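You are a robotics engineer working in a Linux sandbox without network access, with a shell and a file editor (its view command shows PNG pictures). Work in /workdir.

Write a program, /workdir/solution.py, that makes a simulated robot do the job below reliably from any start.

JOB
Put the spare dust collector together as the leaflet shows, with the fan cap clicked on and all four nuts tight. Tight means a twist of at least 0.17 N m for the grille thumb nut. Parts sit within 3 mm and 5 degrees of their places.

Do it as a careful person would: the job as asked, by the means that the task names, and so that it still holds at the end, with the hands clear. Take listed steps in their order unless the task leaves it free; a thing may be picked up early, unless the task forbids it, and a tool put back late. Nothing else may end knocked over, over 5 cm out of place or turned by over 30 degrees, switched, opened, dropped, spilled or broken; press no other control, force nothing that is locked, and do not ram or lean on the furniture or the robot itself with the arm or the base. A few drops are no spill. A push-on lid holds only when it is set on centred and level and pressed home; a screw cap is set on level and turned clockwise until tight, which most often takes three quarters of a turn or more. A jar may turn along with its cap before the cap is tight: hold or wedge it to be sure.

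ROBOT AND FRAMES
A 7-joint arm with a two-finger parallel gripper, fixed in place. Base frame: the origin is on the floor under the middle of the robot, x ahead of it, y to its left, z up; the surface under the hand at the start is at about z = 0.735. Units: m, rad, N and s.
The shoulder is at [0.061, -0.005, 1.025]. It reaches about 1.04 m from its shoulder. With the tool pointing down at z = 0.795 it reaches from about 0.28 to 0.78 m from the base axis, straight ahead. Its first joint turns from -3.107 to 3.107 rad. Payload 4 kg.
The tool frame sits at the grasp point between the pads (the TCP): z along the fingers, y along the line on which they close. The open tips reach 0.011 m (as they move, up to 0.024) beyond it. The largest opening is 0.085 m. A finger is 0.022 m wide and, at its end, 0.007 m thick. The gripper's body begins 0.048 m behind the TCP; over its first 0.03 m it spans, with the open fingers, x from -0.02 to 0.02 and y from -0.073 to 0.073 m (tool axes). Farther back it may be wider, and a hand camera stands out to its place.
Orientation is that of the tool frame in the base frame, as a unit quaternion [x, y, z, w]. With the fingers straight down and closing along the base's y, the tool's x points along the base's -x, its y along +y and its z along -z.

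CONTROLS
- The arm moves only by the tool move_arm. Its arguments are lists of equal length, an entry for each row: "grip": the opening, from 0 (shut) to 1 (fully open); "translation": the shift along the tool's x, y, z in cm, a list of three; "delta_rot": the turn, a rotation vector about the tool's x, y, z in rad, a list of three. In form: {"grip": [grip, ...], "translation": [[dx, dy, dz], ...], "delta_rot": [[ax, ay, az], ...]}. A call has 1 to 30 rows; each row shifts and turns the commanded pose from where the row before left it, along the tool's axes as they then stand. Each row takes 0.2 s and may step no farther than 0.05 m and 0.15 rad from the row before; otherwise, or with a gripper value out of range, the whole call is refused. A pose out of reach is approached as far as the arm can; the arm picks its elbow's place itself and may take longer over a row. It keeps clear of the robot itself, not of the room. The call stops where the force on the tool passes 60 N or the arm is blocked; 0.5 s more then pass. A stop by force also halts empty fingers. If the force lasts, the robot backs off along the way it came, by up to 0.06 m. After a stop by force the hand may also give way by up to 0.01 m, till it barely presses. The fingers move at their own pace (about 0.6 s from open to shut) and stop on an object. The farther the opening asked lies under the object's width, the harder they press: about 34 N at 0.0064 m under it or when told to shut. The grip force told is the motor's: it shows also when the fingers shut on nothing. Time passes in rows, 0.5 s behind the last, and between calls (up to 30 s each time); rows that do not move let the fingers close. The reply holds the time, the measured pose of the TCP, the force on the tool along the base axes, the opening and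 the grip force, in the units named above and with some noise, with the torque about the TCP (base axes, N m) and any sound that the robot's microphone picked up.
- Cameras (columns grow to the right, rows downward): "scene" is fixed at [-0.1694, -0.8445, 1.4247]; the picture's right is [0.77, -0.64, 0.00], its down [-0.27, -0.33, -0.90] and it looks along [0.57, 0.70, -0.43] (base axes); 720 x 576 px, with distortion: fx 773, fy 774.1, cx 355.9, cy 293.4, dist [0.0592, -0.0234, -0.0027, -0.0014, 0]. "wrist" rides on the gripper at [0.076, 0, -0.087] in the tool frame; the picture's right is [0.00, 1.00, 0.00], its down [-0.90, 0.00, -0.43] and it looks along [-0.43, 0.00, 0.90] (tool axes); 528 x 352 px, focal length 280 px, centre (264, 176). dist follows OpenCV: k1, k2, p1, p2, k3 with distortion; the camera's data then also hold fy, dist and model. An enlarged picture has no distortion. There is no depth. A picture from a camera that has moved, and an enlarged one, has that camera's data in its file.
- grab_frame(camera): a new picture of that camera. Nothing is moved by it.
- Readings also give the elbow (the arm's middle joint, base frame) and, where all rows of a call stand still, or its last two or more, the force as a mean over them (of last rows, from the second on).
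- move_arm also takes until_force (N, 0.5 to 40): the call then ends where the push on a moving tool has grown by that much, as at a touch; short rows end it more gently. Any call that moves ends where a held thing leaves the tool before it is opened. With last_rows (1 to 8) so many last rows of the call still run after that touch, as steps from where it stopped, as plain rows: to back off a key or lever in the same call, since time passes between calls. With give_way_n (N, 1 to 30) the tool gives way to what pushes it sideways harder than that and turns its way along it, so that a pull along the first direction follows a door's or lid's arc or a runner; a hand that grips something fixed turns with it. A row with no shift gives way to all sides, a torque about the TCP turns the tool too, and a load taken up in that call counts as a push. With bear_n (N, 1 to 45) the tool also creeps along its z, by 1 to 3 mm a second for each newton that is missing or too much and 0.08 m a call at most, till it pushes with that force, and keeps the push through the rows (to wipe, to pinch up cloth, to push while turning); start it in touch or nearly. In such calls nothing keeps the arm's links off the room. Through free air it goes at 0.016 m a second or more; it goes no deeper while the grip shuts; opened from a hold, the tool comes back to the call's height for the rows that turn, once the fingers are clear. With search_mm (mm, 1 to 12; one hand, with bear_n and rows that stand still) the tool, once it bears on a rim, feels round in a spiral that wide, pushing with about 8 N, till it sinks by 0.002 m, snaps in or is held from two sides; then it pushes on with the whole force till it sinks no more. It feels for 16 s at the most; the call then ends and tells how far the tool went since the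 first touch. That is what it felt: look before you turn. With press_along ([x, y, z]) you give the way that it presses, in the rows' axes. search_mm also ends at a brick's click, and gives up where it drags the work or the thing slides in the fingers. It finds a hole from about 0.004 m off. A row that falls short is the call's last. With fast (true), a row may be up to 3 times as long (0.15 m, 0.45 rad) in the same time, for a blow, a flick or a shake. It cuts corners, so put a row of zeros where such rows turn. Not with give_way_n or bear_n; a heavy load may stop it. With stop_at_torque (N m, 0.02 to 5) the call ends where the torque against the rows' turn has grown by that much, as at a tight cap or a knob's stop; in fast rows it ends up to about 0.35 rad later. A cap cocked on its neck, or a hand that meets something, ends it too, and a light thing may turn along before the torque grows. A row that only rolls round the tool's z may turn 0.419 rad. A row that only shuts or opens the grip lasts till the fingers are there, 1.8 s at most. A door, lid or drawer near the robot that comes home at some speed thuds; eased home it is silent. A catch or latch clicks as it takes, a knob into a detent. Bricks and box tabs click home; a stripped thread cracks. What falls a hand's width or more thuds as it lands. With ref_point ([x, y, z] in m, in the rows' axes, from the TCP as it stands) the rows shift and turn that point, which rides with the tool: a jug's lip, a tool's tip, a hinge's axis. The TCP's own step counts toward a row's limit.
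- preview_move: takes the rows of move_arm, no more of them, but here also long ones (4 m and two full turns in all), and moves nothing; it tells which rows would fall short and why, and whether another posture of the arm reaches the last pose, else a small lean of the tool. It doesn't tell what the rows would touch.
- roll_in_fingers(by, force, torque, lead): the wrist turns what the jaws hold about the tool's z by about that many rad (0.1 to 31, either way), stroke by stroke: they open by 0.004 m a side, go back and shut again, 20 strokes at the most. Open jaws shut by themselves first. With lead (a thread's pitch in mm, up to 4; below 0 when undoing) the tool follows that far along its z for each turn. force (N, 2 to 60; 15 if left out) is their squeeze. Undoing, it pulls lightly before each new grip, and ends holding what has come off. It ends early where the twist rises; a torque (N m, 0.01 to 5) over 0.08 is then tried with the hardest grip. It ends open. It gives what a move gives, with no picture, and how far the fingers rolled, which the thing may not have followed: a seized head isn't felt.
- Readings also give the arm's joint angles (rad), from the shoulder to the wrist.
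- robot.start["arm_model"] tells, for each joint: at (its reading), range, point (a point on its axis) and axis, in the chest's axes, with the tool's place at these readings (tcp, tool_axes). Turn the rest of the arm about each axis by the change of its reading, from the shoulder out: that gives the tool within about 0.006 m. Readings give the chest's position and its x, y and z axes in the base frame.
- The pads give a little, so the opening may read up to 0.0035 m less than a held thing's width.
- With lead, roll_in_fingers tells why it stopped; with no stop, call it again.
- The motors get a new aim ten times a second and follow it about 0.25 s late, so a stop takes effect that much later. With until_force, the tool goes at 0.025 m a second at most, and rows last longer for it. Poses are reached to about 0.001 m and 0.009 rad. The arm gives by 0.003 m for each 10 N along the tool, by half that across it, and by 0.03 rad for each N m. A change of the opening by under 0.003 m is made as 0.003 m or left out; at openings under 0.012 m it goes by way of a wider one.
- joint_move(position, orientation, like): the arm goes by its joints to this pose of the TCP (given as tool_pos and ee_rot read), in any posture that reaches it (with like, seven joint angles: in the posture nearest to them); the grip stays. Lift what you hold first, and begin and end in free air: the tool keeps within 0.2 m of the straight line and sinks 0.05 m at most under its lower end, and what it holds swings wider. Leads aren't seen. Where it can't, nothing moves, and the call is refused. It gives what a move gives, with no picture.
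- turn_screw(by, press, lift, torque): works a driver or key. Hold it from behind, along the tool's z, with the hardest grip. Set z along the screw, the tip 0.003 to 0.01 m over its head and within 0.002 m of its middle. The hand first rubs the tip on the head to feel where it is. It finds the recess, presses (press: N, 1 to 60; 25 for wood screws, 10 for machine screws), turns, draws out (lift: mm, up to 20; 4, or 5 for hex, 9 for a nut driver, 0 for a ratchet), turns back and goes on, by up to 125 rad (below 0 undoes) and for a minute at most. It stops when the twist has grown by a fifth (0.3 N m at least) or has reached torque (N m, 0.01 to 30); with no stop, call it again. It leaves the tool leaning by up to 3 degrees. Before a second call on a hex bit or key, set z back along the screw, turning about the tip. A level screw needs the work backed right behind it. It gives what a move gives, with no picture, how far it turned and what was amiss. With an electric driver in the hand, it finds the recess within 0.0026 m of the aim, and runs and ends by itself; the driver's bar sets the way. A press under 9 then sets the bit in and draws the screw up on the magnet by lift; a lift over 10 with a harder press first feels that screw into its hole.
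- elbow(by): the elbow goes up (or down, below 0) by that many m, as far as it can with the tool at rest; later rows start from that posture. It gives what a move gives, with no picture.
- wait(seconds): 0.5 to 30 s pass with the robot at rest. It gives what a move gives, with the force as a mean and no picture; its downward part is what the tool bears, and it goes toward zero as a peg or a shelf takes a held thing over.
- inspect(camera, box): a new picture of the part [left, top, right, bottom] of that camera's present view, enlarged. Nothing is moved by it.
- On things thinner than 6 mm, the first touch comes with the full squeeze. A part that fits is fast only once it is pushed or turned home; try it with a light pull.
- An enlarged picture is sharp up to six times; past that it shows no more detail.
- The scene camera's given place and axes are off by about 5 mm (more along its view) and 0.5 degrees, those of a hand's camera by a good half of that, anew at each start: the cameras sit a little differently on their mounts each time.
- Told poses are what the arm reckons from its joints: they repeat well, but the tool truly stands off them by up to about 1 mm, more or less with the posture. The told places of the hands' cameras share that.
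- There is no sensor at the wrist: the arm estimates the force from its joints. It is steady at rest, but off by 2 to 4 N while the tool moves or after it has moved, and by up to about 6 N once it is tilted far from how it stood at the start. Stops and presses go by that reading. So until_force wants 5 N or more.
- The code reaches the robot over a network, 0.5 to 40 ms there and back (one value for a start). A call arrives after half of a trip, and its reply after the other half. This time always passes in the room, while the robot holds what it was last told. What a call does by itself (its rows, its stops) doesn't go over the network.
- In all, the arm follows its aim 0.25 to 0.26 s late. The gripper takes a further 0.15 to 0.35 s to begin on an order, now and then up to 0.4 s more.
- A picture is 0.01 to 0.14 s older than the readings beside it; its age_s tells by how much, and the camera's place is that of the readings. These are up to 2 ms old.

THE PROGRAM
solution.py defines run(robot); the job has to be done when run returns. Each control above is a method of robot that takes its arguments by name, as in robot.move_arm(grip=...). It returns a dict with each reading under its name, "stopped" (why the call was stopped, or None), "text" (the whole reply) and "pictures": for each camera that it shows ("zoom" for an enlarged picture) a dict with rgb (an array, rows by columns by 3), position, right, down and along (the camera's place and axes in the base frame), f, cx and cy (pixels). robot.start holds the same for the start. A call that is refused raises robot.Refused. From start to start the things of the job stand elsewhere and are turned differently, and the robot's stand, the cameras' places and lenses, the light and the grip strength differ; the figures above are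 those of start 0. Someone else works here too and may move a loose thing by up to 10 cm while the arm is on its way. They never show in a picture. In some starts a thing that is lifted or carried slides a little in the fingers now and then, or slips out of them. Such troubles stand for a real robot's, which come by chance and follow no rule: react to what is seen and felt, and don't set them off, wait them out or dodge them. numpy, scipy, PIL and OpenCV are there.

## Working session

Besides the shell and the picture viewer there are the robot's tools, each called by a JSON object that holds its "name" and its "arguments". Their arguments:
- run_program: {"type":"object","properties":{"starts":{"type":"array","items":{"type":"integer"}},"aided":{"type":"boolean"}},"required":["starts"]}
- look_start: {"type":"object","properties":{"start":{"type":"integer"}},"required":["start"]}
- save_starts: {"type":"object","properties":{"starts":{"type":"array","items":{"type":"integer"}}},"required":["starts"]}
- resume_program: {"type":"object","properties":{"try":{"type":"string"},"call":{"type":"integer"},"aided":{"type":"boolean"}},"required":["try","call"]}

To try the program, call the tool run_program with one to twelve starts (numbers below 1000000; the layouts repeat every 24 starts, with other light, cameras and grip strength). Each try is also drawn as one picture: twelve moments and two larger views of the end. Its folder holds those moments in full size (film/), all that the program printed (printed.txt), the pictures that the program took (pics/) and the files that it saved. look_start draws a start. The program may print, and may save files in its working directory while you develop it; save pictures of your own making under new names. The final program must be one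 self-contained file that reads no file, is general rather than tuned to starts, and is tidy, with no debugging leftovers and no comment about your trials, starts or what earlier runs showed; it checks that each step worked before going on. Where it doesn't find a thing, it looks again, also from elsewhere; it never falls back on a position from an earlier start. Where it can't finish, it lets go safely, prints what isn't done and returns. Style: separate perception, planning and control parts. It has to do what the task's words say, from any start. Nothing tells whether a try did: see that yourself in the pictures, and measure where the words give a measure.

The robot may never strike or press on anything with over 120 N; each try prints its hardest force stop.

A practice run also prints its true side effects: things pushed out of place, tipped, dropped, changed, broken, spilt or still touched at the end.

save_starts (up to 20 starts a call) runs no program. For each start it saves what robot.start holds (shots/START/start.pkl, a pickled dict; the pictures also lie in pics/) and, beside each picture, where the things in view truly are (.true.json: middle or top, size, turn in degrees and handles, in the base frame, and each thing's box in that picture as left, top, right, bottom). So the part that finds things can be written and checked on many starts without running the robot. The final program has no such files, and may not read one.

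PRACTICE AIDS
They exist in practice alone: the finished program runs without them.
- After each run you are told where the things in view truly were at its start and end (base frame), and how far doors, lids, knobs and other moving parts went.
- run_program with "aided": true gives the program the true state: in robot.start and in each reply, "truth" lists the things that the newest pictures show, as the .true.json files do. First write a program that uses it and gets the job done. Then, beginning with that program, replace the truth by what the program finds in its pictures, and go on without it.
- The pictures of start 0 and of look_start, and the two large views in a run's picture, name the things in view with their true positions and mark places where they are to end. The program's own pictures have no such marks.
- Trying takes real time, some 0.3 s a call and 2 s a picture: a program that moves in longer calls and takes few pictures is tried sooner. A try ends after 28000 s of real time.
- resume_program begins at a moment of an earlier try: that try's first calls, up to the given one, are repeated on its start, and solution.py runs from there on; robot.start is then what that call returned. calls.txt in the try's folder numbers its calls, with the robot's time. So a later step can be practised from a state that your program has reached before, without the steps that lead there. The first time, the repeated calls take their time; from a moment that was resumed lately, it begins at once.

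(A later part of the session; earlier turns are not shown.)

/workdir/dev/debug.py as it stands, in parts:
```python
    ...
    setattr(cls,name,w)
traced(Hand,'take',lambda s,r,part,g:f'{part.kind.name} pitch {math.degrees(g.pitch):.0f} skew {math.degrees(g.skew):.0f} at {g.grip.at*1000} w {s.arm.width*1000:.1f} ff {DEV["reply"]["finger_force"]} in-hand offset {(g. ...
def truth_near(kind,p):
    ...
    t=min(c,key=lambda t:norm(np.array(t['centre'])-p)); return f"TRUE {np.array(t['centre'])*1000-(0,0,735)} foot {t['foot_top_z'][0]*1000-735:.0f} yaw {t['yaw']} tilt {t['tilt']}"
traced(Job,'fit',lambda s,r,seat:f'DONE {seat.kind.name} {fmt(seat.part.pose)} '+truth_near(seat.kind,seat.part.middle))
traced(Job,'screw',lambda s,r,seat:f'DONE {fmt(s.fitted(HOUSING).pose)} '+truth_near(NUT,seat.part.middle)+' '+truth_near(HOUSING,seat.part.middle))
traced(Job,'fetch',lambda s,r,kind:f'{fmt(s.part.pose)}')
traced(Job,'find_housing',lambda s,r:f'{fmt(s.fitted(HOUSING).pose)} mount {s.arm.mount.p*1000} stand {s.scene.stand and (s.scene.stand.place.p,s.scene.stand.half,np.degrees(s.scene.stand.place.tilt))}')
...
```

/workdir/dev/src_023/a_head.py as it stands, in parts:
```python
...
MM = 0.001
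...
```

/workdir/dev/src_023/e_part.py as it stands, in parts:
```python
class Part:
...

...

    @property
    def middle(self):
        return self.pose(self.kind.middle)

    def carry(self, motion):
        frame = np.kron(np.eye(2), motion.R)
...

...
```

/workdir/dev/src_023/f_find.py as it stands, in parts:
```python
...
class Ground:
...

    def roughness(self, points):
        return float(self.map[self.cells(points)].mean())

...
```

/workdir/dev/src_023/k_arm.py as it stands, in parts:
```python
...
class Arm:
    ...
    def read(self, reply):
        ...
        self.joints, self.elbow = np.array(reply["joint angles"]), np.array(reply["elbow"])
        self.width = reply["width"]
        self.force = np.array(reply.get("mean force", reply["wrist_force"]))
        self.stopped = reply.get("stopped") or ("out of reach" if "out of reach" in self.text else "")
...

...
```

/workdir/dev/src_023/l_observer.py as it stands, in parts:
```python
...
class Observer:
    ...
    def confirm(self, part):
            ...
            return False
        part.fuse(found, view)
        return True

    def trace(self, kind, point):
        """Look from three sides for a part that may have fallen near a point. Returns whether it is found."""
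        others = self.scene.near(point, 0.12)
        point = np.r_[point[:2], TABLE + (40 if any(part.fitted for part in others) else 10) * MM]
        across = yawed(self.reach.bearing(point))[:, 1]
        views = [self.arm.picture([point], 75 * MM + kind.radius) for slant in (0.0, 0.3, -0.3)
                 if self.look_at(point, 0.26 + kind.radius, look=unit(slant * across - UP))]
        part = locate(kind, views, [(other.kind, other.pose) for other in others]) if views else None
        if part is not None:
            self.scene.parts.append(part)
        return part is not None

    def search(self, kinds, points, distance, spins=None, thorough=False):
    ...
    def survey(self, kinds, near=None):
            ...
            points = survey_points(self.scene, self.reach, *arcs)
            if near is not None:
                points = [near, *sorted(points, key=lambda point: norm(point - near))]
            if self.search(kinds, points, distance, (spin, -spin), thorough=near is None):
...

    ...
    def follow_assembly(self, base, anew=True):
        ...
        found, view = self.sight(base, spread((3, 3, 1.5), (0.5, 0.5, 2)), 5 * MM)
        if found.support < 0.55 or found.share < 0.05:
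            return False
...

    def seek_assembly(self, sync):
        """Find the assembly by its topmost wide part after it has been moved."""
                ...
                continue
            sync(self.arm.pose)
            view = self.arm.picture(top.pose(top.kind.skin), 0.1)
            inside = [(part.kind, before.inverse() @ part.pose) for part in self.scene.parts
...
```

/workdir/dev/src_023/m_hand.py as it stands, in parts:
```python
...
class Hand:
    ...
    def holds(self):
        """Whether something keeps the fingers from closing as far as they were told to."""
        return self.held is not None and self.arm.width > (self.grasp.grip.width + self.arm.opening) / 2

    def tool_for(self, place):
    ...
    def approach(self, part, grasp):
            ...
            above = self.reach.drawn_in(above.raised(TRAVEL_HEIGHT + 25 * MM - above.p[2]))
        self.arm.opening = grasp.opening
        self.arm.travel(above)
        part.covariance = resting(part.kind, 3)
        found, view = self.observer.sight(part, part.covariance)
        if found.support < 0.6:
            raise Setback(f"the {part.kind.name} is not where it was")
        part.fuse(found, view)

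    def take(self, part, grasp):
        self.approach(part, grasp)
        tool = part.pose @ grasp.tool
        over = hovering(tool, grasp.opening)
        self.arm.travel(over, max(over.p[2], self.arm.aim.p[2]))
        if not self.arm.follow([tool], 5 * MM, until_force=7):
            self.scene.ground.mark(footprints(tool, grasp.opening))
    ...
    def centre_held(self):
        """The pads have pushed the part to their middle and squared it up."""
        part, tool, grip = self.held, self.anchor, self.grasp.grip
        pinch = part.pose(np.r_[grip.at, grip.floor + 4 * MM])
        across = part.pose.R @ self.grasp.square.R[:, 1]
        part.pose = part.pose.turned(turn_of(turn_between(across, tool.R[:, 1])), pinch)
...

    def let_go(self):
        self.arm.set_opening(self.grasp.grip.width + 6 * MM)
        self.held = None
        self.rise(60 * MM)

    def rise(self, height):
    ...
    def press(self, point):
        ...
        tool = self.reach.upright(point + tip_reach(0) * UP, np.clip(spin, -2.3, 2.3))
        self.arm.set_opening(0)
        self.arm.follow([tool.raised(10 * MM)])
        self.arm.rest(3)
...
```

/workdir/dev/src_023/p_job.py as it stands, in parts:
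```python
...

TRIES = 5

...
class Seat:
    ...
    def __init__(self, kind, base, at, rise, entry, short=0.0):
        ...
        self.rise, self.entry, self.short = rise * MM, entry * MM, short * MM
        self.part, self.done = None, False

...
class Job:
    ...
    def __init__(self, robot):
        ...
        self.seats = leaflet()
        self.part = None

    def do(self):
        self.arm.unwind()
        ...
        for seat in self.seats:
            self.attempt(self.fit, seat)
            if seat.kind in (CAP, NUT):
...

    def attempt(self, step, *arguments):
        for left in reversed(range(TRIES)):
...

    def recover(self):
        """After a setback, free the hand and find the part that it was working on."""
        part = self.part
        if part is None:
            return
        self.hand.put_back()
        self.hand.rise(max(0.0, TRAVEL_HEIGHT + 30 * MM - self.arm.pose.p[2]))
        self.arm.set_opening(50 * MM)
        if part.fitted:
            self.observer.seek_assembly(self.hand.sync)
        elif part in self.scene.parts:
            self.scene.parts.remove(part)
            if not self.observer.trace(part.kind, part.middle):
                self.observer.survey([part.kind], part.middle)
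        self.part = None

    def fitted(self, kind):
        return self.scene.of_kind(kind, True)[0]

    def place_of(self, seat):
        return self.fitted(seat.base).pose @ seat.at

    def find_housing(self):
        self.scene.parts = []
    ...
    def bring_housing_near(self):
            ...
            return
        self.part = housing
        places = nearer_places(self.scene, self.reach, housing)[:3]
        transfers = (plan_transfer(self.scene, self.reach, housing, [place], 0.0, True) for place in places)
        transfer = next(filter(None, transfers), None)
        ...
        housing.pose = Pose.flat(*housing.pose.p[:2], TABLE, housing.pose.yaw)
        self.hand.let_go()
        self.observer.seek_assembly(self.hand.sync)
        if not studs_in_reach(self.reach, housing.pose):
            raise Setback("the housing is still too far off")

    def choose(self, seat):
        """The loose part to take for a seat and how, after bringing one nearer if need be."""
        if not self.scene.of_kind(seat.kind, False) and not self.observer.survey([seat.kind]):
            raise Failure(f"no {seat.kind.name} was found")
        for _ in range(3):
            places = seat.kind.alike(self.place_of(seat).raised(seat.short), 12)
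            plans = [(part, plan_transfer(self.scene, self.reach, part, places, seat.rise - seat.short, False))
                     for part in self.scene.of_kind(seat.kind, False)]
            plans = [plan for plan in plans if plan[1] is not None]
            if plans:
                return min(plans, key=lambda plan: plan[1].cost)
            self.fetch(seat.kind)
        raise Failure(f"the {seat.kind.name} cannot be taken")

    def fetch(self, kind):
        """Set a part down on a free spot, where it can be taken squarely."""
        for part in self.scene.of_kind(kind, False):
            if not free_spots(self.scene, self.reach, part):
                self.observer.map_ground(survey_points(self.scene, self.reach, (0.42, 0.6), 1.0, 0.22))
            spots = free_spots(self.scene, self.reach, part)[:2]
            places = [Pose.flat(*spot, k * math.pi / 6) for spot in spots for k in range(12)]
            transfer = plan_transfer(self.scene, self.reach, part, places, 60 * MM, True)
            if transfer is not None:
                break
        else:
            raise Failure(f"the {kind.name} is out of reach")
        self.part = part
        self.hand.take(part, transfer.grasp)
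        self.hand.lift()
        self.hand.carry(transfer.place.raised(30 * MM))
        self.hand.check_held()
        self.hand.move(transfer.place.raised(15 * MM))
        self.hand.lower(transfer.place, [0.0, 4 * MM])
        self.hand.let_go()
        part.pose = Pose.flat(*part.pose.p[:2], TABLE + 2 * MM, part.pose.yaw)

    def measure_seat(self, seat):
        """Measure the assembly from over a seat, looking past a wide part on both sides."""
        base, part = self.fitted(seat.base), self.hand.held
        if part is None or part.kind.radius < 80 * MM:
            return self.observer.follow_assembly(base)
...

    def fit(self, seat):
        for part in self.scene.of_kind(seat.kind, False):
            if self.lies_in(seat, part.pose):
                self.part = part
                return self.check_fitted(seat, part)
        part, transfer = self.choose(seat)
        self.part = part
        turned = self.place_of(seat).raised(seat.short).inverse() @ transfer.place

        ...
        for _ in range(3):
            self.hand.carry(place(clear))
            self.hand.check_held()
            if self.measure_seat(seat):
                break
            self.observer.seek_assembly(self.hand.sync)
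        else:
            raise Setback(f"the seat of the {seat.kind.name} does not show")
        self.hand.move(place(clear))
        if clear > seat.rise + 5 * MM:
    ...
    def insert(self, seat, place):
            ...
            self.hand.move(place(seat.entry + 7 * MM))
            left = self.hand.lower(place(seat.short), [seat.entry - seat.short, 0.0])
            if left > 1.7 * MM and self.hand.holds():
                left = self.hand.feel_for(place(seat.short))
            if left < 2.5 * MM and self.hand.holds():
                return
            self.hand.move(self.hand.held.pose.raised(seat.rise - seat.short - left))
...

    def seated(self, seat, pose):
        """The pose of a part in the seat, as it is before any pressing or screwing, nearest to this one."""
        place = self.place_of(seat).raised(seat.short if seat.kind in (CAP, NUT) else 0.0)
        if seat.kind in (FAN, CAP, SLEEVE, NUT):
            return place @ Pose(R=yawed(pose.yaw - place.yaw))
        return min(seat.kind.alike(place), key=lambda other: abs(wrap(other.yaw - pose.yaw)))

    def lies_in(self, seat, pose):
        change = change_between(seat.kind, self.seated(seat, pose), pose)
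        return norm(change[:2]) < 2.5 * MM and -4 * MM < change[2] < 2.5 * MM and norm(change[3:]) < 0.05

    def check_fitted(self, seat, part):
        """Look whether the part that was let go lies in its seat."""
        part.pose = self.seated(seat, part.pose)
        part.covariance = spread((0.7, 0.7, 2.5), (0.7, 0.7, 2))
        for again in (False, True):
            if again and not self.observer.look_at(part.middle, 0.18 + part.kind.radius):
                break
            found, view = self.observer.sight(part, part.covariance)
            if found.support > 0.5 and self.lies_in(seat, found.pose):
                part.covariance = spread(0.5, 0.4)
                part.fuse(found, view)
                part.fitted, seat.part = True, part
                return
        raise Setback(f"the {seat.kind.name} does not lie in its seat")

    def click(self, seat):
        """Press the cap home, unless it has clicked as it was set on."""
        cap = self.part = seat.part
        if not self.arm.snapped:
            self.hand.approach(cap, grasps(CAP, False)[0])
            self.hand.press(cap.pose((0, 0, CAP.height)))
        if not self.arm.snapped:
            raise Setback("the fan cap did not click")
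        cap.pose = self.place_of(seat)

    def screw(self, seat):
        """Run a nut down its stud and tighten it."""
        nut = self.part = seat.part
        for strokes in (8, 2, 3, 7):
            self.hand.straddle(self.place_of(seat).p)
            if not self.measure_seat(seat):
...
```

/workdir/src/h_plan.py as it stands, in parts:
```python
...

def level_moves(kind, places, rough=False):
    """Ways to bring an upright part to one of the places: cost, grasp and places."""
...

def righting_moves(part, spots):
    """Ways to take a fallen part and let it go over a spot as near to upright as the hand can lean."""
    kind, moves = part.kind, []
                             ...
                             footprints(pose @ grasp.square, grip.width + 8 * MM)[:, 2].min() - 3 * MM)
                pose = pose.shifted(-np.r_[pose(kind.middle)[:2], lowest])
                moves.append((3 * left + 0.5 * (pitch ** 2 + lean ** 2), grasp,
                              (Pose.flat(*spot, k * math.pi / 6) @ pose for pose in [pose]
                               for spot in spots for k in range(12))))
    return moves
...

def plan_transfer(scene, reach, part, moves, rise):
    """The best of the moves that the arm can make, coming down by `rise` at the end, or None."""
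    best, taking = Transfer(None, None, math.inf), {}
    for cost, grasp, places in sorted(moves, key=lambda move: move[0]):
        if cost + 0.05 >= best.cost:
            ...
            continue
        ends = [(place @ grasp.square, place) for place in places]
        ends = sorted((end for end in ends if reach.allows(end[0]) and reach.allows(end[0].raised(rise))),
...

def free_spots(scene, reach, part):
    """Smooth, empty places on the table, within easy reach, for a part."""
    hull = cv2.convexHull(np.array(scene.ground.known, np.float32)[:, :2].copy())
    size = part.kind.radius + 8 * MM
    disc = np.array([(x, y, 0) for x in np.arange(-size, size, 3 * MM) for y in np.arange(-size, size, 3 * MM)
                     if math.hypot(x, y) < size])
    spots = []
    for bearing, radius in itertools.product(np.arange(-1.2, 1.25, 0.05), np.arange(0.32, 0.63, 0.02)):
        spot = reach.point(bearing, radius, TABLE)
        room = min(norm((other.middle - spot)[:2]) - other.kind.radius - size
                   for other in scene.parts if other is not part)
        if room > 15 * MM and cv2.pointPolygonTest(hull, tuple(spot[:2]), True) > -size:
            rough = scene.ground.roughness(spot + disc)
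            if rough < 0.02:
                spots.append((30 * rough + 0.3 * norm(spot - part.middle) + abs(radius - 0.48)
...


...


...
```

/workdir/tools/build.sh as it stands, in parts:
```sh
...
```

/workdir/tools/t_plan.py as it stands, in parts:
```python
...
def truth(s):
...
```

```bash
cd /workdir && cat > tools/ed.py <<'E'
def sub(path, old, new, count=1):
    s=open(path).read()
    assert old in s, (path, old[:70])
    open(path,'w').write(s.replace(old,new,count))
def between(path, start, end, new):
    s=open(path).read(); a=s.index(start); b=s.index(end,a) if end else len(s)
    open(path,'w').write(s[:a]+new+s[b:])
E
python3 - <<'E'
exec(open('tools/ed.py').read())
H='src/h_plan.py'
between(H,'def level_moves','def righting_moves','''def level_moves(kind, rough=False):
    """Ways to move an upright part: a cost, a grasp and the part's pose over its new place."""
    return [(grasp.cost, grasp, Pose()) for grasp in grasps(kind, rough)]


''')
sub(H,'''def righting_moves(part, spots):
    """Ways to take a fallen part and let it go over a spot as near to upright as the hand can lean."""''','''def righting_moves(part):
    """Ways to take a fallen part and let it go as near to upright as the hand can lean."""''')
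sub(H,'''                moves.append((3 * left + 0.5 * (pitch ** 2 + lean ** 2), grasp,
                              (Pose.flat(*spot, k * math.pi / 6) @ pose for pose in [pose]
                               for spot in spots for k in range(12))))''','''                moves.append((3 * left + 0.5 * (pitch ** 2 + lean ** 2), grasp, pose))''')
sub(H,'def plan_transfer(scene, reach, part, moves, rise):\n    """The best of the moves that the arm can make, coming down by `rise` at the end, or None."""','def plan_transfer(scene, reach, part, moves, places, rise):\n    """The best move that brings a part to one of the places, coming down by `rise` at the end."""')
sub(H,'for cost, grasp, places in sorted(moves','for cost, grasp, attitude in sorted(moves')
sub(H,'ends = [(place @ grasp.square, place) for place in places]','ends = [(place @ attitude @ grasp.square, place @ attitude) for place in places]')

sub('src/e_part.py','''    def carry(self, motion):''','''    @property
    def fallen(self):
        return self.pose.tilt > 0.3

    def carry(self, motion):''')

M='src/m_hand.py'
sub(M,'''        self.approach(part, grasp)
        tool = part.pose @ grasp.tool
        over = hovering(tool, grasp.opening)
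        self.arm.travel(over, max(over.p[2], self.arm.aim.p[2]))
''','''        self.arm.opening = grasp.opening
        if not part.fallen:
            self.approach(part, grasp)
        tool = part.pose @ grasp.tool
        over = hovering(tool, grasp.opening)
        self.arm.travel(over, max(over.p[2], self.arm.aim.p[2]))
''')
sub(M,'''        self.arm.opening = grasp.opening
        self.arm.travel(above)''','''        self.arm.travel(above)''')
sub(M,'''        part.fuse(found, view)
        self.arm.set_opening(grasp.grip.width - grasp.grip.squeeze)
        self.arm.snapped = False
        self.held, self.grasp, self.anchor, self.origin = part, grasp, view.tool, tool
        self.centre_held()
''','''        part.fuse(found, view)
        self.held, self.grasp, self.anchor, self.origin = part, grasp, view.tool, tool
        miss = (part.pose @ grasp.tool).p - view.tool.p
        if norm(miss) > 1.2 * MM:
            self.origin = tool.shifted(miss)
            self.arm.follow([self.origin], 2 * MM, until_force=7)
            self.anchor = self.arm.pose
        self.arm.set_opening(grasp.grip.width - grasp.grip.squeeze)
        self.arm.snapped = False
        self.centre_held()
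        if not self.holds() or self.arm.width > grasp.grip.width + 3 * MM + 10 * MM * abs(grasp.skew):
            self.let_go()
            self.scene.ground.mark(footprints(tool, grasp.opening))
            raise Setback(f"the fingers do not close on the {part.kind.name}")
''')
sub(M,'''        part, tool, grip = self.held, self.anchor, self.grasp.grip
        pinch = part.pose(np.r_[grip.at, grip.floor + 4 * MM])
''','''        part, tool = self.held, self.anchor
        pinch = part.pose(self.grasp.pinch)
''')
sub(M,'''        return self.held is not None and self.arm.width > (self.grasp.grip.width + self.arm.opening) / 2
''','''        return self.held is not None and self.arm.squeeze > 5 and self.arm.width > self.arm.opening + 0.6 * MM
''')
sub('src/k_arm.py','''        self.width = reply["width"]
''','''        self.width, self.squeeze = reply["width"], reply["finger_force"]
''')
sub(M,'''    def let_go(self):
        self.arm.set_opening(self.grasp.grip.width + 6 * MM)
        self.held = None
        self.rise(60 * MM)
''','''    def let_go(self, back=0.0):
        """Open the fingers and leave, first backward by so much if the part is to topple."""
        self.arm.set_opening(max(self.grasp.grip.width, self.arm.width) + 6 * MM)
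        self.held = None
        if back:
            self.arm.follow([self.reach.drawn_in(self.arm.aim @ Pose((0, 0, -back)))], 10 * MM)
        self.rise(60 * MM)
''')

P='src/p_job.py'
sub(P,'''        transfers = (plan_transfer(self.scene, self.reach, housing, [place], 0.0, True) for place in places)''',
'''        moves = level_moves(HOUSING, rough=True)
        transfers = (plan_transfer(self.scene, self.reach, housing, moves, [place], 0.0) for place in places)''')
between(P,'    def choose(self, seat):','    def measure_seat','''    def choose(self, seat):
        """The loose part to take for a seat and how, after righting it or bringing it nearer if need be."""
        kind, moves = seat.kind, level_moves(seat.kind)
        for _ in range(8):
            if not self.scene.of_kind(kind, False) and not self.observer.survey([kind]):
                raise Failure(f"no {kind.name} was found")
            parts = self.scene.of_kind(kind, False)
            fallen = [part for part in parts if part.fallen]
            if fallen and self.fetch(fallen):
                continue
            places, rise = kind.alike(self.place_of(seat).raised(seat.short), 12), seat.rise - seat.short
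            plans = [(part, plan_transfer(self.scene, self.reach, part, moves, places, rise))
                     for part in parts if not part.fallen]
            plans = [plan for plan in plans if plan[1] is not None]
            if plans:
                return min(plans, key=lambda plan: plan[1].cost)
            if not self.fetch(parts):
                break
        raise Failure(f"the {kind.name} cannot be taken")

    def fetch(self, parts):
        """Set one of the parts down on a free spot, as upright as can be. Returns whether one was in reach."""
        for part in parts:
            if not free_spots(self.scene, self.reach, part):
                self.observer.map_ground(survey_points(self.scene, self.reach, (0.42, 0.6), 1.0, 0.22))
            places = [Pose.flat(*spot, k * math.pi / 6)
                      for spot in free_spots(self.scene, self.reach, part) for k in range(12)]
            moves = righting_moves(part) if part.fallen else level_moves(part.kind, rough=True)
            transfer = plan_transfer(self.scene, self.reach, part, moves, places, 60 * MM)
            if transfer is not None:
                break
        else:
            return False
        self.part, fallen = part, part.fallen
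        self.hand.take(part, transfer.grasp)
        self.hand.lift()
        self.hand.carry(transfer.place.raised(30 * MM))
        self.hand.check_held()
        self.hand.move(transfer.place.raised(15 * MM))
        self.hand.lower(transfer.place, [0.0, 4 * MM])
        self.hand.let_go(2 * part.kind.radius if part.fallen else 0.0)
        if fallen:
            self.find_again(part)
        else:
            part.pose = Pose.flat(*part.pose.p[:2], TABLE + 2 * MM, part.pose.yaw)
        self.part = None
        return True

''')
between(P,'    def recover(self):','    def fitted(self, kind):','''    def recover(self):
        """After a setback, free the hand and find the assembly and the part that it was working on."""
        part = self.part
        if part is None:
            return
        self.hand.put_back()
        self.hand.rise(max(0.0, TRAVEL_HEIGHT + 30 * MM - self.arm.pose.p[2]))
        if self.astray:
            self.arm.set_opening(50 * MM)
            self.observer.seek_assembly()
            self.astray = False
        if not part.fitted and part in self.scene.parts:
            self.find_again(part)
        self.part = None

    def find_again(self, part):
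        """Forget how a loose part lies and look for it anew."""
        self.scene.parts.remove(part)
        self.arm.set_opening(50 * MM)
        if not self.observer.trace(part.kind, part.middle):
            self.observer.survey([part.kind], part.middle)

''')
sub(P,'''        self.part = None

    def do(self):''','''        self.part, self.astray = None, False

    def do(self):''')
sub(P,'''                self.part = None
                return
            except''','''                self.part, self.astray = None, False
                return
            except''')
sub(P,'''        self.part = housing
''','''        self.part, self.astray = housing, True
''')
sub(P,'''        self.observer.seek_assembly(self.hand.sync)
        if not studs''','''        self.observer.seek_assembly()
        if not studs''')
between(P,'''        for _ in range(3):
            self.hand.carry(place(clear))''','''        self.hand.move(place(clear))''','''        self.hand.carry(place(clear))
        self.hand.check_held()
        self.astray = True
        if not self.measure_seat(seat) and not doubted:
            raise Setback(f"the seat of the {seat.kind.name} does not show")
''')
sub(P,'''        part, transfer = self.choose(seat)
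        self.part = part
''','''        part, transfer = self.choose(seat)
        self.part, doubted = part, seat.tried
''')
sub(P,'''        self.astray = True
        if not self.measure_seat(seat) and not doubted:''','''        self.astray = seat.tried = True
        if not self.measure_seat(seat) and not doubted:''')
sub(P,'self.part, self.done = None, False','self.part, self.tried, self.done = None, False, False')
sub(P,'''            left = self.hand.lower(place(seat.short), [seat.entry - seat.short, 0.0])
            if left > 1.7 * MM and self.hand.holds():
''','''            left = self.hand.lower(place(seat.short), [seat.entry - seat.short, 0.0])
            if left > 1.7 * MM and self.hand.holds():
                left = self.hand.lower(place(seat.short), [left])
            if left > 1.7 * MM and self.hand.holds():
''')
sub(P,'''        cap = self.part = seat.part
''','''        cap = self.part = seat.part
        self.astray = True
''')
sub(P,'''        nut = self.part = seat.part
''','''        nut = self.part = seat.part
        self.astray = True
''')
sub(P,'''            self.hand.approach(cap, grasps(CAP, False)[0])''','''            self.hand.approach(cap, min(grasps(CAP, False), key=lambda grasp: grasp.cost + self.reach.strain(cap.pose @ grasp.tool)))''')
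between(P,'    def seated(self','    def click','''    def seated(self, seat, pose):
        """The pose of a part in the seat, as it is before any pressing or screwing, nearest to this one."""
        place = self.place_of(seat).raised(seat.short if seat.kind in (CAP, NUT) else 0.0)
        if seat.kind in (FAN, CAP, SLEEVE, NUT):
            return place @ Pose(R=yawed(pose.yaw - place.yaw))
        return min(seat.kind.alike(place), key=lambda other: abs(wrap(other.yaw - pose.yaw)))

    def lies_in(self, seat, pose):
        change = change_between(seat.kind, self.seated(seat, pose), pose)
        return norm(change[:2]) < 2.5 * MM and -4 * MM < change[2] < 2.5 * MM and norm(change[3:]) < 0.05

    def check_fitted(self, seat, part):
        """Look whether the part that was let go lies in its seat."""
        self.astray = True
        for again in (False, True):
            if again and self.observer.look_at(part.middle, 0.18 + part.kind.radius):
                self.measure_seat(seat)
            part.pose = self.seated(seat, part.pose)
            part.covariance = spread((0.7, 0.7, 2.5), (0.7, 0.7, 2))
            found, view = self.observer.sight(part, part.covariance)
            if found.support > 0.5 and self.lies_in(seat, found.pose):
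                part.covariance = spread(0.5, 0.4)
                part.fuse(found, view)
                # Later seats count from the part's axes, so these have to be the housing's.
                part.pose = min(part.kind.alike(part.pose), key=lambda pose: abs(wrap(pose.yaw - self.place_of(seat).yaw)))
                part.fitted, seat.part = True, part
                return
        raise Setback(f"the {seat.kind.name} does not lie in its seat")

''')
O='src/l_observer.py'
sub(O,'def seek_assembly(self, sync):','def seek_assembly(self):')
sub(O,'            sync(self.arm.pose)\n','')
sub(O,'found.support < 0.55 or found.share < 0.05','found.support < 0.55 or found.share < 0.015')
between(H,'def free_spots','def screwing_pose','''def free_spots(scene, reach, part):
    """A few smooth, empty places on the table, within easy reach, for a part."""
    hull = cv2.convexHull(np.array(scene.ground.known, np.float32)[:, :2].copy())
    size = part.kind.radius + (30 if part.fallen else 8) * MM
    disc = np.array([(x, y, 0) for x in np.arange(-size, size, 3 * MM) for y in np.arange(-size, size, 3 * MM)
                     if math.hypot(x, y) < size])
    spots, chosen = [], []
    for bearing, radius in itertools.product(np.arange(-1.2, 1.25, 0.05), np.arange(0.32, 0.63, 0.02)):
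        spot = reach.point(bearing, radius, TABLE)
        room = min(norm((other.middle - spot)[:2]) - other.kind.radius - size
                   for other in scene.parts if other is not part)
        if room > 15 * MM and cv2.pointPolygonTest(hull, tuple(spot[:2]), True) > -part.kind.radius - 8 * MM:
            rough = scene.ground.roughness(spot + disc)
            if rough < 0.02:
                spots.append((30 * rough + 0.3 * norm(spot - part.middle) + abs(radius - 0.48)
                              - 4 * min(room, 50 * MM), spot))
    for _, spot in sorted(spots, key=lambda spot: spot[0]):
        if len(chosen) < 3 and all(norm(spot - other) > 50 * MM for other in chosen):
            chosen.append(spot)
    return chosen


''')
E
grep -n "approach\|grasps(" src/*.py
```

```text
src/h_plan.py:142:def grasps(kind, rough):
src/h_plan.py:154:    return [(grasp.cost, grasp, Pose()) for grasp in grasps(kind, rough)]
src/m_hand.py:28:    def approach(self, part, grasp):
src/m_hand.py:46:            self.approach(part, grasp)
src/p_job.py:274:            self.hand.approach(cap, min(grasps(CAP, False), key=lambda grasp: grasp.cost + self.reach.strain(cap.pose @ grasp.tool)))
```

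```bash
cd /workdir && python3 - <<'E'
exec(open('tools/ed.py').read())
P='src/p_job.py'
sub(P,'TRIES = 5','TRIES = 8')
between(P,'''            self.attempt(self.fit, seat)''','    def attempt(','''            self.attempt(self.install, seat)

''')
sub(P,'''    def fit(self, seat):
        for part in self.scene.of_kind(seat.kind, False):
            if self.lies_in(seat, part.pose):
                self.part = part
                return self.check_fitted(seat, part)
        part, transfer''','''    def install(self, seat):
        """One step of the leaflet, taken up where an earlier try left off."""
        there = [part for part in self.scene.of_kind(seat.kind, False) if self.lies_in(seat, part.pose)]
        self.check_fitted(seat, seat.part or (there[0] if there else self.fit(seat)))
        if seat.kind is CAP:
            self.click(seat)
        elif seat.kind is NUT:
            self.screw(seat)
        seat.done = True

    def fit(self, seat):
        """Take a loose part and set it into its seat. Returns the part."""
        part, transfer''')
sub(P,'''        self.hand.let_go()
        self.check_fitted(seat, part)
''','''        self.hand.let_go()
        return part
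''')
sub(P,'''        self.astray = True
        for again in (False, True):''','''        self.part, self.astray = part, True
        part.fitted, seat.part = False, None
        for again in (False, True):''')
sub(P,'''        return norm(change[:2]) < 2.5 * MM and -4 * MM < change[2] < 2.5 * MM and norm(change[3:]) < 0.05''',
'''        lowest = -4 * MM - (seat.short if seat.kind is NUT else 0.0)
        return norm(change[:2]) < 2.5 * MM and lowest < change[2] < 2.5 * MM and norm(change[3:]) < 0.05''')
between(P,'''        cap = self.part = seat.part''','''        if not self.arm.snapped:
            raise''','''        if not self.arm.snapped:
            self.hand.press(seat.part.pose((0, 0, CAP.height)))
''')
sub(P,'''        cap.pose = self.place_of(seat)''','''        seat.part.pose = self.place_of(seat)''')
sub(P,'''        nut = self.part = seat.part
        self.astray = True
''','''        nut = seat.part
''')
M='src/m_hand.py'
sub(M,'''        self.arm.set_opening(0)
        self.arm.follow([tool.raised(10 * MM)])''','''        self.arm.travel(tool.raised(60 * MM), tool.p[2] + 60 * MM)
        self.arm.set_opening(0)
        self.arm.follow([tool.raised(10 * MM)])''')
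D='dev/debug.py'
sub(D,"traced(Job,'fit',lambda s,r,seat:f'DONE","traced(Job,'install',lambda s,r,seat:f'DONE")
sub(D,"traced(Job,'fetch',lambda s,r,kind:f'{fmt(s.part.pose)}')","traced(Job,'fetch',lambda s,r,parts:f'{r}')")
sub(D,"f'{part.kind.name} pitch","f'{part.kind.name} from tilt {math.degrees(part.pose.tilt):.0f} pitch")
E
cat > dev/upset.py <<'E'

# ---- dev harness: lay parts down wrongly on purpose ----
def upsetting_moves(part,total,sideways):
    kind=part.kind; grip=GRIPS[kind][0]; moves=[]
    for pitch in np.radians([0] if sideways else [62,55,48,40,-38,-28]):
        for direction in np.r_[grip.across,grip.across+math.pi][::1 if len(grip.across)<7 else 2]:
            grasp=Grasp(kind,grip,direction,pitch); along=grasp.square.R[:,2]
            axis=grasp.square.R[:,0] if sideways else -unit(np.cross(along,-UP))
            lean=total-abs(pitch)
            if lean>1.45: continue
            pose=Pose(R=turn_between(turn(lean*axis)@along,-UP))
            low=min(pose(kind.skin)[:,2].min(),footprints(pose@grasp.square,grip.width+8*MM)[:,2].min()-3*MM,(pose@grasp.square)(BODY_SKIN)[:,2].min()-14*MM)
            drop=pose(kind.skin)[:,2].min()-low
            moves.append((60*drop+0.5*(pitch**2+lean**2),grasp,pose.shifted(-np.r_[pose(kind.middle)[:2],low])))
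    return moves
def upset(job,part,total,sideways=False):
    for again in (0,1):
        tilt=part.pose; part.pose=part.pose@Pose(R=turn([0.5,0,0])); spots=free_spots(job.scene,job.reach,part); part.pose=tilt
        places=[Pose.flat(*spot,k*math.pi/6) for spot in spots for k in range(12)]
        T=plan_transfer(job.scene,job.reach,part,upsetting_moves(part,total,sideways),places,60*MM)
        if T: break
        if again or not job.fetch([part]): say('UPSET impossible',part.kind.name,len(spots)); return False
    job.part=part; h=job.hand
    h.take(part,T.grasp); h.lift(); h.carry(T.place.raised(30*MM))
    with contextlib.suppress(Setback): h.check_held()
    h.move(T.place.raised(15*MM)); h.lower(T.place,[0.0]); h.let_go(2*part.kind.radius)
    say('UPSET',part.kind.name,'%.0f'%math.degrees(total),sideways,fmt(T.place)); job.part=None
    return True
def harness(job):
    rng=np.random.default_rng(int(abs(job.arm.joints.sum())*1e6))
    job.arm.unwind(); job.attempt(job.find_housing); job.attempt(job.find_parts)
    kinds=[CAP,NUT,SLEEVE,FILTER,REST,FAN,MOTOR]; rng.shuffle(kinds)
    for kind in kinds:
        parts=sorted(job.scene.of_kind(kind,False),key=lambda p:job.reach.radius(p.middle))
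        if not parts: continue
        part=parts[0]
        total,side={CAP:[(2.2,0),(1.57,0)],NUT:[(2.2,0),(1.57,0)],SLEEVE:[(1.57,0)],FILTER:[(2.2,0),(1.4,1)],REST:[(2.2,0),(1.3,1)],FAN:[(2.2,0)],MOTOR:[(1.57,0),(2.2,0)]}[kind][rng.integers(2)%(1 if kind in(SLEEVE,FAN) else 2)]
        try:
            if upset(job,part,total,side): after(job,part)
        except Setback as e:
            say('HARNESS setback',kind.name,e)
            with contextlib.suppress(Setback): job.recover()
def after(job,part):
    kind=part.kind; job.scene.parts.remove(part); job.arm.set_opening(50*MM)
    job.observer.look_at(part.middle,0.42,(1.57,-1.57)); v=job.arm.picture()
    c=[t for t in DEV['truth'] if TK.get(t['name']) is kind]
    c=[t for t in c if all(norm(np.array(t['centre'])-o.middle)>0.012 for o in job.scene.parts if o.kind is kind)]
    if not c: say('LOST',kind.name); return
    t=min(c,key=lambda t:norm(np.array(t['centre'])-part.middle)); centre=np.array(t['centre'])
    say('LANDED v%d'%v.n,kind.name,'moved %.0f'%(norm((centre-part.middle)[:2])*1000),truth_near(kind,centre))
    if not job.observer.trace(kind,centre+rng0.normal(size=3)*0.02): job.scene.parts.append(Part(kind,Pose.flat(*centre[:2],TABLE),spread(5,5)))
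    if job.observer.look_at(centre,0.17+kind.radius,look=unit(0.5*yawed(job.reach.bearing(centre))[:,0]-UP)):
        v=job.arm.picture([centre],max(kind.radius,kind.height/2)+5*MM); say('CLOSE v%d'%v.n,kind.name,'tilt',t['tilt'])
rng0=np.random.default_rng(1)
Job.do=harness
E
python3 - <<'E'
exec(open('/workdir/tools/ed.py').read())
sub('/workdir/tools/t_plan.py',"T=plan_transfer(sc,reach,H,P[:1],0,True)","T=plan_transfer(sc,reach,H,level_moves(HOUSING,True),P[:1],0)")
between('/workdir/tools/t_plan.py',"    def fetch(kind):","        out.append(f'[p","""    def fetch(parts):
        for part in parts:
            spots=free_spots(sc,reach,part)
            T=plan_transfer(sc,reach,part,level_moves(part.kind,True),[Pose.flat(*spot,k*math.pi/6) for spot in spots for k in range(12)],0.06)
            if T: break
        else: raise Failure(f'NONE({len(spots)} spots)')
""")
sub('/workdir/tools/t_plan.py',"part.pose=T.place","part.pose=T.place; return True")
E
cat > tools/t_right.py <<'E'
exec(open('/workdir/tools/dev.py').read())
src=open('/workdir/dev/upset.py').read(); exec(src[:src.index('def upset(')])
def truth(s):
    f=sorted(glob.glob(f'/workdir/shots/{s}/pics/*scene*.true.json'))[0]
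    T=json.load(open(f)); return T['things'] if isinstance(T,dict) else T
s=int(sys.argv[1]); rng=np.random.default_rng(s)
st=pickle.load(open(f'/workdir/shots/{s}/start.pkl','rb')); reach=Reach(st); sc=Scene()
sc.parts=[Part(TK[t['name']],tpose(t),spread(1,1)) for t in truth(s)]; sc.ground.map[:]=0
f=f'runs/017_start{s}/scene.pkl'
if os.path.exists(f): sc.ground.map=pickle.load(open(f,'rb'))['ground']
sc.ground.known=[np.array(st['tool_pos']),*(p.middle for p in sc.parts)]
for kind in (CAP,NUT,SLEEVE,FILTER,REST,FAN,MOTOR):
    part=min(sc.of_kind(kind,False),key=lambda p:reach.radius(p.middle)); home=part.pose
    for grip in GRIPS[kind]:
        if grip.tilt==UPRIGHT: continue
        part.pose=Pose.flat(*home.p,rng.uniform(0,6.3))@kind.lying(grip.tilt); out=[]
        for step in range(2):
            t0=time.time(); spots=free_spots(sc,reach,part)
            T=plan_transfer(sc,reach,part,righting_moves(part),[Pose.flat(*spot,k*math.pi/6) for spot in spots for k in range(12)],0.06)
            if not T: out.append(f'NONE {len(spots)}'); break
            e=T.place@T.grasp.square
            out.append(f'pitch {np.degrees(T.grasp.pitch):.0f} lean {np.degrees(math.acos(-e.R[2,2])):.0f} left {np.degrees(T.place.tilt):.0f} drop {(T.place(kind.skin)[:,2].min()-TABLE)*1000:.1f} r{reach.radius(e.p):.2f} {time.time()-t0:.1f}s')
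            part.pose=Pose.flat(*spots[0],rng.uniform(0,6.3))@kind.lying(grip.tilt)
        print(kind.name,np.degrees(grip.tilt),' | '.join(out),flush=True)
    part.pose=home
E
(python3 tools/t_right.py 12; ) 2>&1 | tail -20 & (python3 tools/t_plan.py 4 9 16 20 2>&1 | tail -5); wait
```

```text
fan cap [180.   0.] pitch -38 lean 64 left 78 drop 11.1 r0.52 2.0s | pitch 62 lean 41 left 77 drop 7.0 r0.48 1.4s
fan cap [90.  0.] pitch 48 lean 42 left 0 drop 13.5 r0.48 0.2s | pitch -38 lean 52 left 0 drop 14.6 r0.52 0.1s
thumb nut [180.   0.] pitch -38 lean 34 left 108 drop 1.3 r0.40 1.2s | pitch -38 lean 34 left 108 drop 1.3 r0.40 1.0s
thumb nut [90.  0.] pitch -38 lean 34 left 18 drop 5.5 r0.40 0.3s | pitch -38 lean 34 left 18 drop 5.5 r0.40 0.2s
spacer sleeve [90.  0.] pitch -38 lean 52 left 0 drop 0.0 r0.46 0.2s | pitch -15 lean 0 left 75 drop 0.0 r0.43 0.1s
filter [180.   0.] pitch 62 lean 49 left 69 drop 0.0 r0.40 0.6s | pitch -38 lean 34 left 108 drop 0.0 r0.38 0.1s
filter [ 0. 90.] pitch -28 lean 57 left 33 drop 0.0 r0.37 0.5s | pitch -28 lean 57 left 33 drop 0.0 r0.37 0.6s
wrist rest [180.   0.] pitch 55 lean 49 left 76 drop 0.0 r0.42 0.3s | pitch -38 lean 34 left 108 drop 0.0 r0.40 0.2s
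wrist rest [90.  0.] pitch 30 lean 49 left 41 drop 0.0 r0.39 0.2s | pitch 0 lean 49 left 41 drop 3.0 r0.36 0.7s
fan wheel [180.   0.] pitch 62 lean 49 left 69 drop 0.0 r0.43 0.7s | pitch -38 lean 41 left 101 drop 0.0 r0.40 1.3s
motor [90.  0.] pitch -38 lean 52 left 0 drop 8.9 r0.57 0.2s | pitch 48 lean 42 left 0 drop 7.7 r0.45 0.1s
motor [134.65   0.  ] pitch 15 lean 64 left 41 drop 0.0 r0.58 0.1s | pitch 15 lean 41 left 34 drop 0.0 r0.46 0.5s
4 DRAG [-26.75 -11.2 ] 0 p0 [ 0.  78.2] otor2 heel15  cap0 eeve2 eeve0 eeve0 eeve6 [p29 sk0 at0,0 r0.42] rame0 lter0 lter0 ille9  nut0  nut0  nut2 ? [p37 sk-10 at0,0 r0.46] rest0 13s
9 DRAG [-45.93 -19.76] 0 p0 [ 0.  78.2] otor0 heel2  cap0 eeve0 eeve0 eeve6 eeve12 rame21 lter0 lter0 [p29 sk0 at0,0 r0.50] ille0  nut0  nut0  nut0 ? [p21 sk-10 at0,0 r0.48] rest0 11s
16 otor0 heel15  cap2 eeve0 eeve0 eeve0 eeve4 rame NONE(0 spots) lter0 lter0 ille0  nut0  nut0  nut0 ? [p60 sk-5 at0,0 r0.46] rest0 10s
20 DRAG [-32.21 -20.16] 0 p0 [  0.  -78.2] otor4 heel25  cap0 eeve0 eeve0 eeve2 eeve4 [p50 sk-4 at35,-78 r0.46] rame0 lter0 lter0 ille0  nut0  nut0  nut4 ? [p50 sk-15 at0,0 r0.50] rest0 2s
```

```bash
cd /workdir && cat > /tmp/t1.py <<'E'
exec(open('/workdir/tools/dev.py').read())
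st=pickle.load(open(f'/workdir/shots/12/start.pkl','rb')); reach=Reach(st)
for r in (0.36,0.42,0.48,0.54,0.6,0.66):
    for sign,name in((1,'up  '),(-1,'down')):
        row=[]
        for k in range(12):
            best=0;why=''
            for p in np.radians(np.arange(0,70,4)):
                R=yawed(k*math.pi/6)@TOOL_DOWN@turn([0,sign*p,0]); tip=reach.point(0,r,TABLE+0.005)
                t=Pose(tip-R[:,2]*0.02,R)
                if reach.allows(t) and reach.allows(t.raised(0.06)): best=p
            d=(yawed(k*math.pi/6)@TOOL_DOWN@turn([0,sign*0.5,0]))[:,2]
            row.append((round(math.degrees(math.atan2(d[1],d[0])))%360,round(math.degrees(best))))
        print(r,name,' '.join(f'{b:3d}' for a,b in sorted(row)))
E
python3 /tmp/t1.py; python3 - <<'E'
import pickle
st=pickle.load(open('/workdir/shots/12/start.pkl','rb')); print(st['arm_model']['range'])
E
```

```text
0.36 up     4   8  20  24  20   0   0   0  20  24  20   8
0.36 down   0   8  28  68  68  64  60  64  68  68  28   8
0.42 up     8  16  28  36  28   0   0   0  28  36  28  16
0.42 down   0  16  52  68  68  52  48  52  68  68  52  16
0.48 up    12  20  36  56  64   0   0   0  64  56  36  20
0.48 down   0  20  68  68  64  44  40  44  64  68  68  20
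0.54 up    16  24  48  68  52   0   0   0  52  68  48  24
0.54 down   0  24  68  68  52  32  28  32  52  68  68  24
0.6 up    20  28  60  68  32   0   0   0  32  68  60  28
0.6 down   0  28  68  68  32  20  16  20  32  68  68  28
0.66 up    24  32  68  48  12   4   0   4  12  48  68  32
0.66 down   0  32  68  48  12   8   4   8  12  48  68  32
[[-3.05433, 3.05433], [-2.19911, 2.19911], [-3.05433, 3.05433], [0.03491, 2.53073], [-3.05433, 3.05433], [-2.04204, 2.04204], [-3.05433, 3.05433]]
```

```bash
cd /workdir && cat > tools/t_map.py <<'E'
exec(open('/workdir/tools/dev.py').read())
ims=[]
for run in sys.argv[1:]:
    d=pickle.load(open(f'runs/{run}/scene.pkl','rb')); g=d['ground']
    im=np.array([255,0,150],np.uint8)[np.minimum(g,2)]; im=cv2.cvtColor(im,cv2.COLOR_GRAY2BGR)
    for n,p,R in d['parts']: cv2.circle(im,(int(p[0]/0.002),int((p[1]+1)/0.002)),6,(0,0,255),-1)
    for r in (0.48,0.62): cv2.circle(im,(30,500),int(r/0.002),(0,160,0),2)
    im=cv2.resize(im[100:950,50:550][::-1],None,fx=0.5,fy=0.5,interpolation=cv2.INTER_AREA); cv2.putText(im,run[4:],(2,14),0,0.5,(255,0,0),1); ims.append(im)
while len(ims)%6: ims.append(ims[0]*0)
cv2.imwrite('view/maps.png',np.vstack([np.hstack(ims[k:k+6]) for k in range(0,len(ims),6)]))
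E
python3 tools/t_map.py 023_start{97,98,99,101,102,103,104,105,106,107,110} 017_start12
```

```text
(no output)
```

View /workdir/view/maps.png

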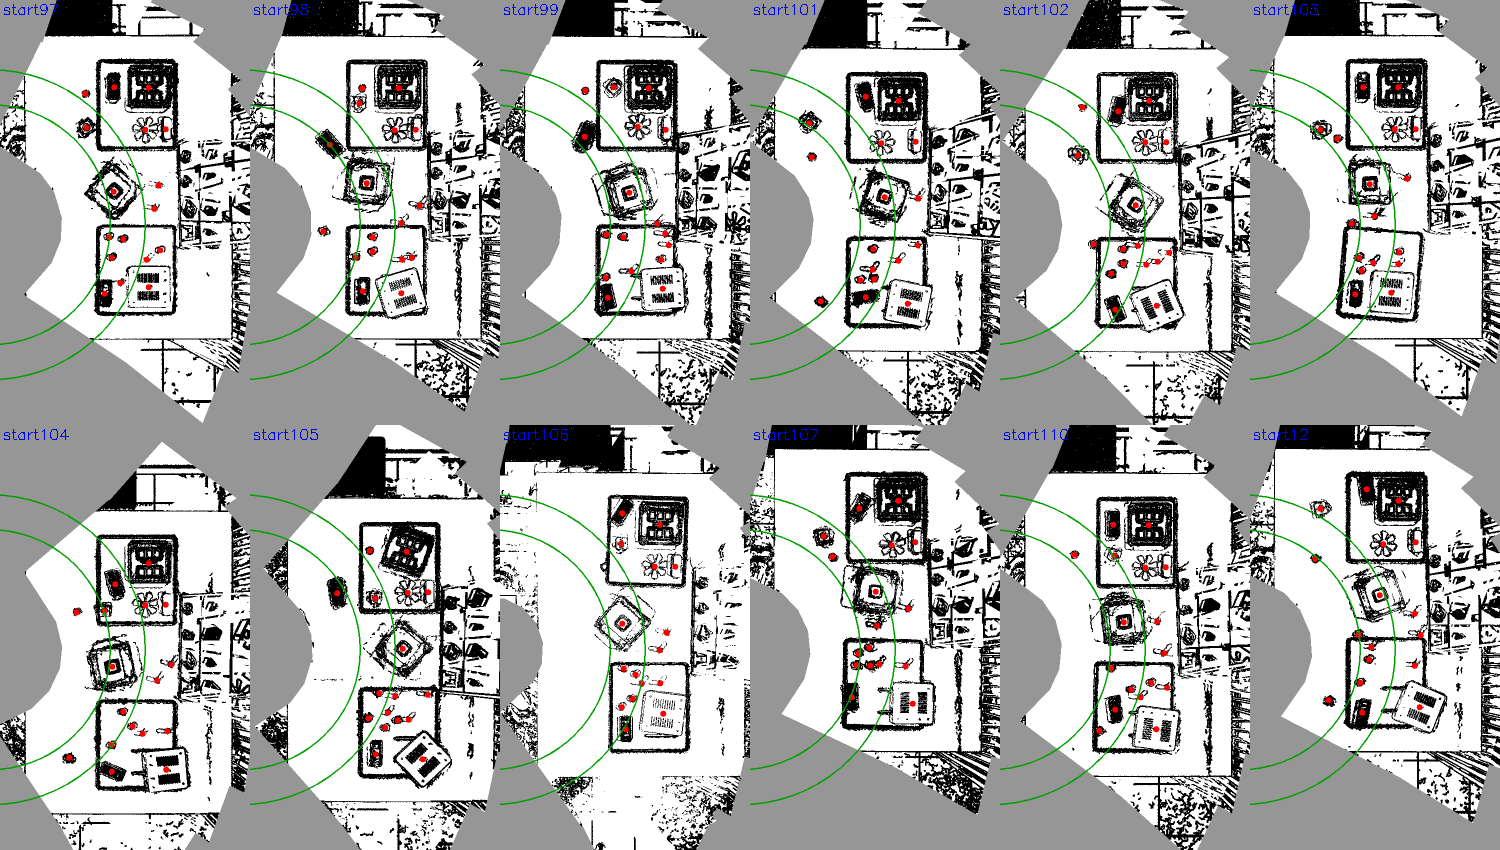

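```bash
cd /workdir && python3 - <<'E'
exec(open('tools/ed.py').read())
H='src/h_plan.py'
sub(H,'''    hull = cv2.convexHull(np.array(scene.ground.known, np.float32)[:, :2].copy())
    size = part.kind.radius + (30 if part.fallen else 8) * MM
''','''    margin, handy = (25 * MM, 0.54) if part.fallen else (8 * MM, 0.48)
    size = part.kind.radius + margin
''')
sub(H,'''cv2.pointPolygonTest(hull, tuple(spot[:2]), True) > -part.kind.radius - 8 * MM:''','''scene.ground.spans(spot):''')
sub(H,'abs(radius - 0.48)','2 * abs(radius - handy)')
sub(H,'- 4 * min(room, 50 * MM), spot))','- 3 * min(room, 0.1), spot))')
sub(H,'''                pose = pose.shifted(-np.r_[pose(kind.middle)[:2], lowest])
                moves.append((3 * left + 0.5 * (pitch ** 2 + lean ** 2), grasp, pose))''','''                pose = pose.shifted(-np.r_[pose(kind.middle)[:2], lowest])
                drop = pose(kind.skin)[:, 2].min()
                moves.append((3 * max(0.0, left - 0.65) + 0.5 * (left + pitch ** 2 + lean ** 2) + 80 * drop,
                              grasp, pose))''')
between(H,'def plan_transfer','def free_spots','''def leaving_cost(reach, tool, place):
    """The arm's strain at a place; a part that stays fallen is best laid where the hand can lean along it."""
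    across = yawed(reach.bearing(tool.p))[:, 1]
    return reach.strain(tool) + 0.4 * abs(tool.R[:, 1] @ across) * (place.tilt > 1.0)


def plan_transfer(scene, reach, part, moves, places, rise):
    """The best move that brings a part to one of the places, coming down by `rise` at the end."""
    best, taking = Transfer(None, None, math.inf), {}
    for cost, grasp, attitude in sorted(moves, key=lambda move: move[0]):
        if cost + 0.05 >= best.cost:
            break
        tool = part.pose @ grasp.tool
        if (taking.get(grasp) == math.inf or not reach.allows(tool)
                or not reach.allows(hovering(tool, grasp.opening))):
            continue
        ends = [(place @ attitude @ grasp.square, place @ attitude) for place in places]
        ends = [(leaving_cost(reach, end, place), end, place) for end, place in ends
                if reach.allows(end) and reach.allows(end.raised(rise))]
        if ends and grasp not in taking:
            taking[grasp] = reach.strain(tool) + taking_cost(scene, part, grasp)
        for leaving, end, place in sorted(ends, key=lambda end: end[0])[:8]:
            total = cost + taking[grasp] + leaving
            if total >= best.cost:
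                break
            if scene.clearance(end, grasp.grip.width + 6 * MM, scene.near_hand(end, [part])) > 0.8 * MM:
                best = Transfer(grasp, place, total)
    return None if best.grasp is None else best


''')
F='src/f_find.py'
sub(F,'''    def roughness(self, points):''','''    def spans(self, point, margin=0.0):
        """Whether a point lies among the known ones, or a hand's width before them."""
        known = np.array(self.known)[:, :2]
        return bool(((known.min(0) - (0.08, 0) - margin < point[:2]) & (point[:2] < known.max(0) + margin)).all())

    def roughness(self, points):''')
O='src/l_observer.py'
sub(O,'''            if near is not None:
                points''','''            if self.scene.ground.known:
                points = [point for point in points if self.scene.ground.spans(point, 0.12)]
            if near is not None:
                points''')
E
(python3 tools/t_right.py 12; ) 2>&1 | tail -20 & (python3 tools/t_plan.py 4 9 16 20 2>&1 | tail -5); wait; tools/build.sh dev/debug.py dev/upset.py
```

```text
fan cap [180.   0.] pitch -38 lean 64 left 78 drop 11.1 r0.52 1.7s | pitch 62 lean 41 left 77 drop 7.1 r0.52 1.1s
fan cap [90.  0.] pitch 48 lean 0 left 42 drop 0.0 r0.53 0.2s | pitch -28 lean 34 left 28 drop 6.1 r0.51 0.1s
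thumb nut [180.   0.] pitch -38 lean 64 left 78 drop 7.8 r0.53 0.4s | pitch 55 lean 41 left 84 drop 4.6 r0.56 1.3s
thumb nut [90.  0.] pitch 30 lean 34 left 26 drop 3.4 r0.39 0.2s | pitch -28 lean 34 left 28 drop 3.0 r0.55 0.1s
spacer sleeve [90.  0.] pitch -28 lean 57 left 5 drop 0.0 r0.55 0.2s | pitch -15 lean 0 left 75 drop 0.0 r0.52 0.1s
filter [180.   0.] pitch 62 lean 49 left 69 drop 0.0 r0.52 0.6s | pitch -28 lean 64 left 88 drop 0.0 r0.52 0.1s
filter [ 0. 90.] pitch -28 lean 57 left 33 drop 0.0 r0.51 0.4s | pitch -28 lean 57 left 33 drop 0.0 r0.51 0.4s
wrist rest [180.   0.] pitch 55 lean 49 left 76 drop 0.0 r0.52 0.3s | pitch 62 lean 49 left 69 drop -0.0 r0.52 0.4s
wrist rest [90.  0.] pitch 30 lean 49 left 41 drop 0.0 r0.57 0.2s | pitch 15 lean 49 left 41 drop 0.0 r0.36 0.3s
fan wheel [180.   0.] pitch 62 lean 49 left 69 drop 0.0 r0.36 0.6s | pitch 62 lean 49 left 69 drop 0.0 r0.38 1.4s
motor [90.  0.] pitch 30 lean 34 left 26 drop 0.0 r0.57 0.1s | pitch -28 lean 34 left 28 drop 0.0 r0.61 0.1s
motor [134.65   0.  ] pitch 15 lean 64 left 41 drop 0.0 r0.61 0.1s | pitch 15 lean 41 left 34 drop 0.0 r0.55 0.1s
4 DRAG [-26.75 -11.2 ] 0 p0 [ 0.  78.2] otor2 heel15  cap0 eeve2 eeve0 eeve0 eeve6 [p29 sk0 at0,0 r0.40] rame0 lter0 lter0 ille9  nut0  nut0  nut2 ? [p37 sk-10 at0,0 r0.48] rest0 12s
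9 DRAG [-45.93 -19.76] 0 p0 [ 0.  78.2] otor0 heel2  cap0 eeve0 eeve0 eeve6 eeve12 rame21 lter0 lter0 [p29 sk0 at0,0 r0.50] ille0  nut0  nut0  nut0 ? [p21 sk-10 at0,0 r0.48] rest0 10s
16 otor0 heel15  cap2 eeve0 eeve0 eeve0 eeve4 rame NONE(0 spots) lter0 lter0 ille0  nut0  nut0  nut0 ? [p60 sk-5 at0,0 r0.54] rest0 9s
20 DRAG [-32.21 -20.16] 0 p0 [  0.  -78.2] otor4 heel25  cap0 eeve0 eeve0 eeve2 eeve4 [p50 sk-4 at35,-78 r0.48] rame0 lter0 lter0 ille0  nut0  nut0  nut4 ? [p50 sk-15 at0,0 r0.48] rest0 2s
2336 solution.py
```

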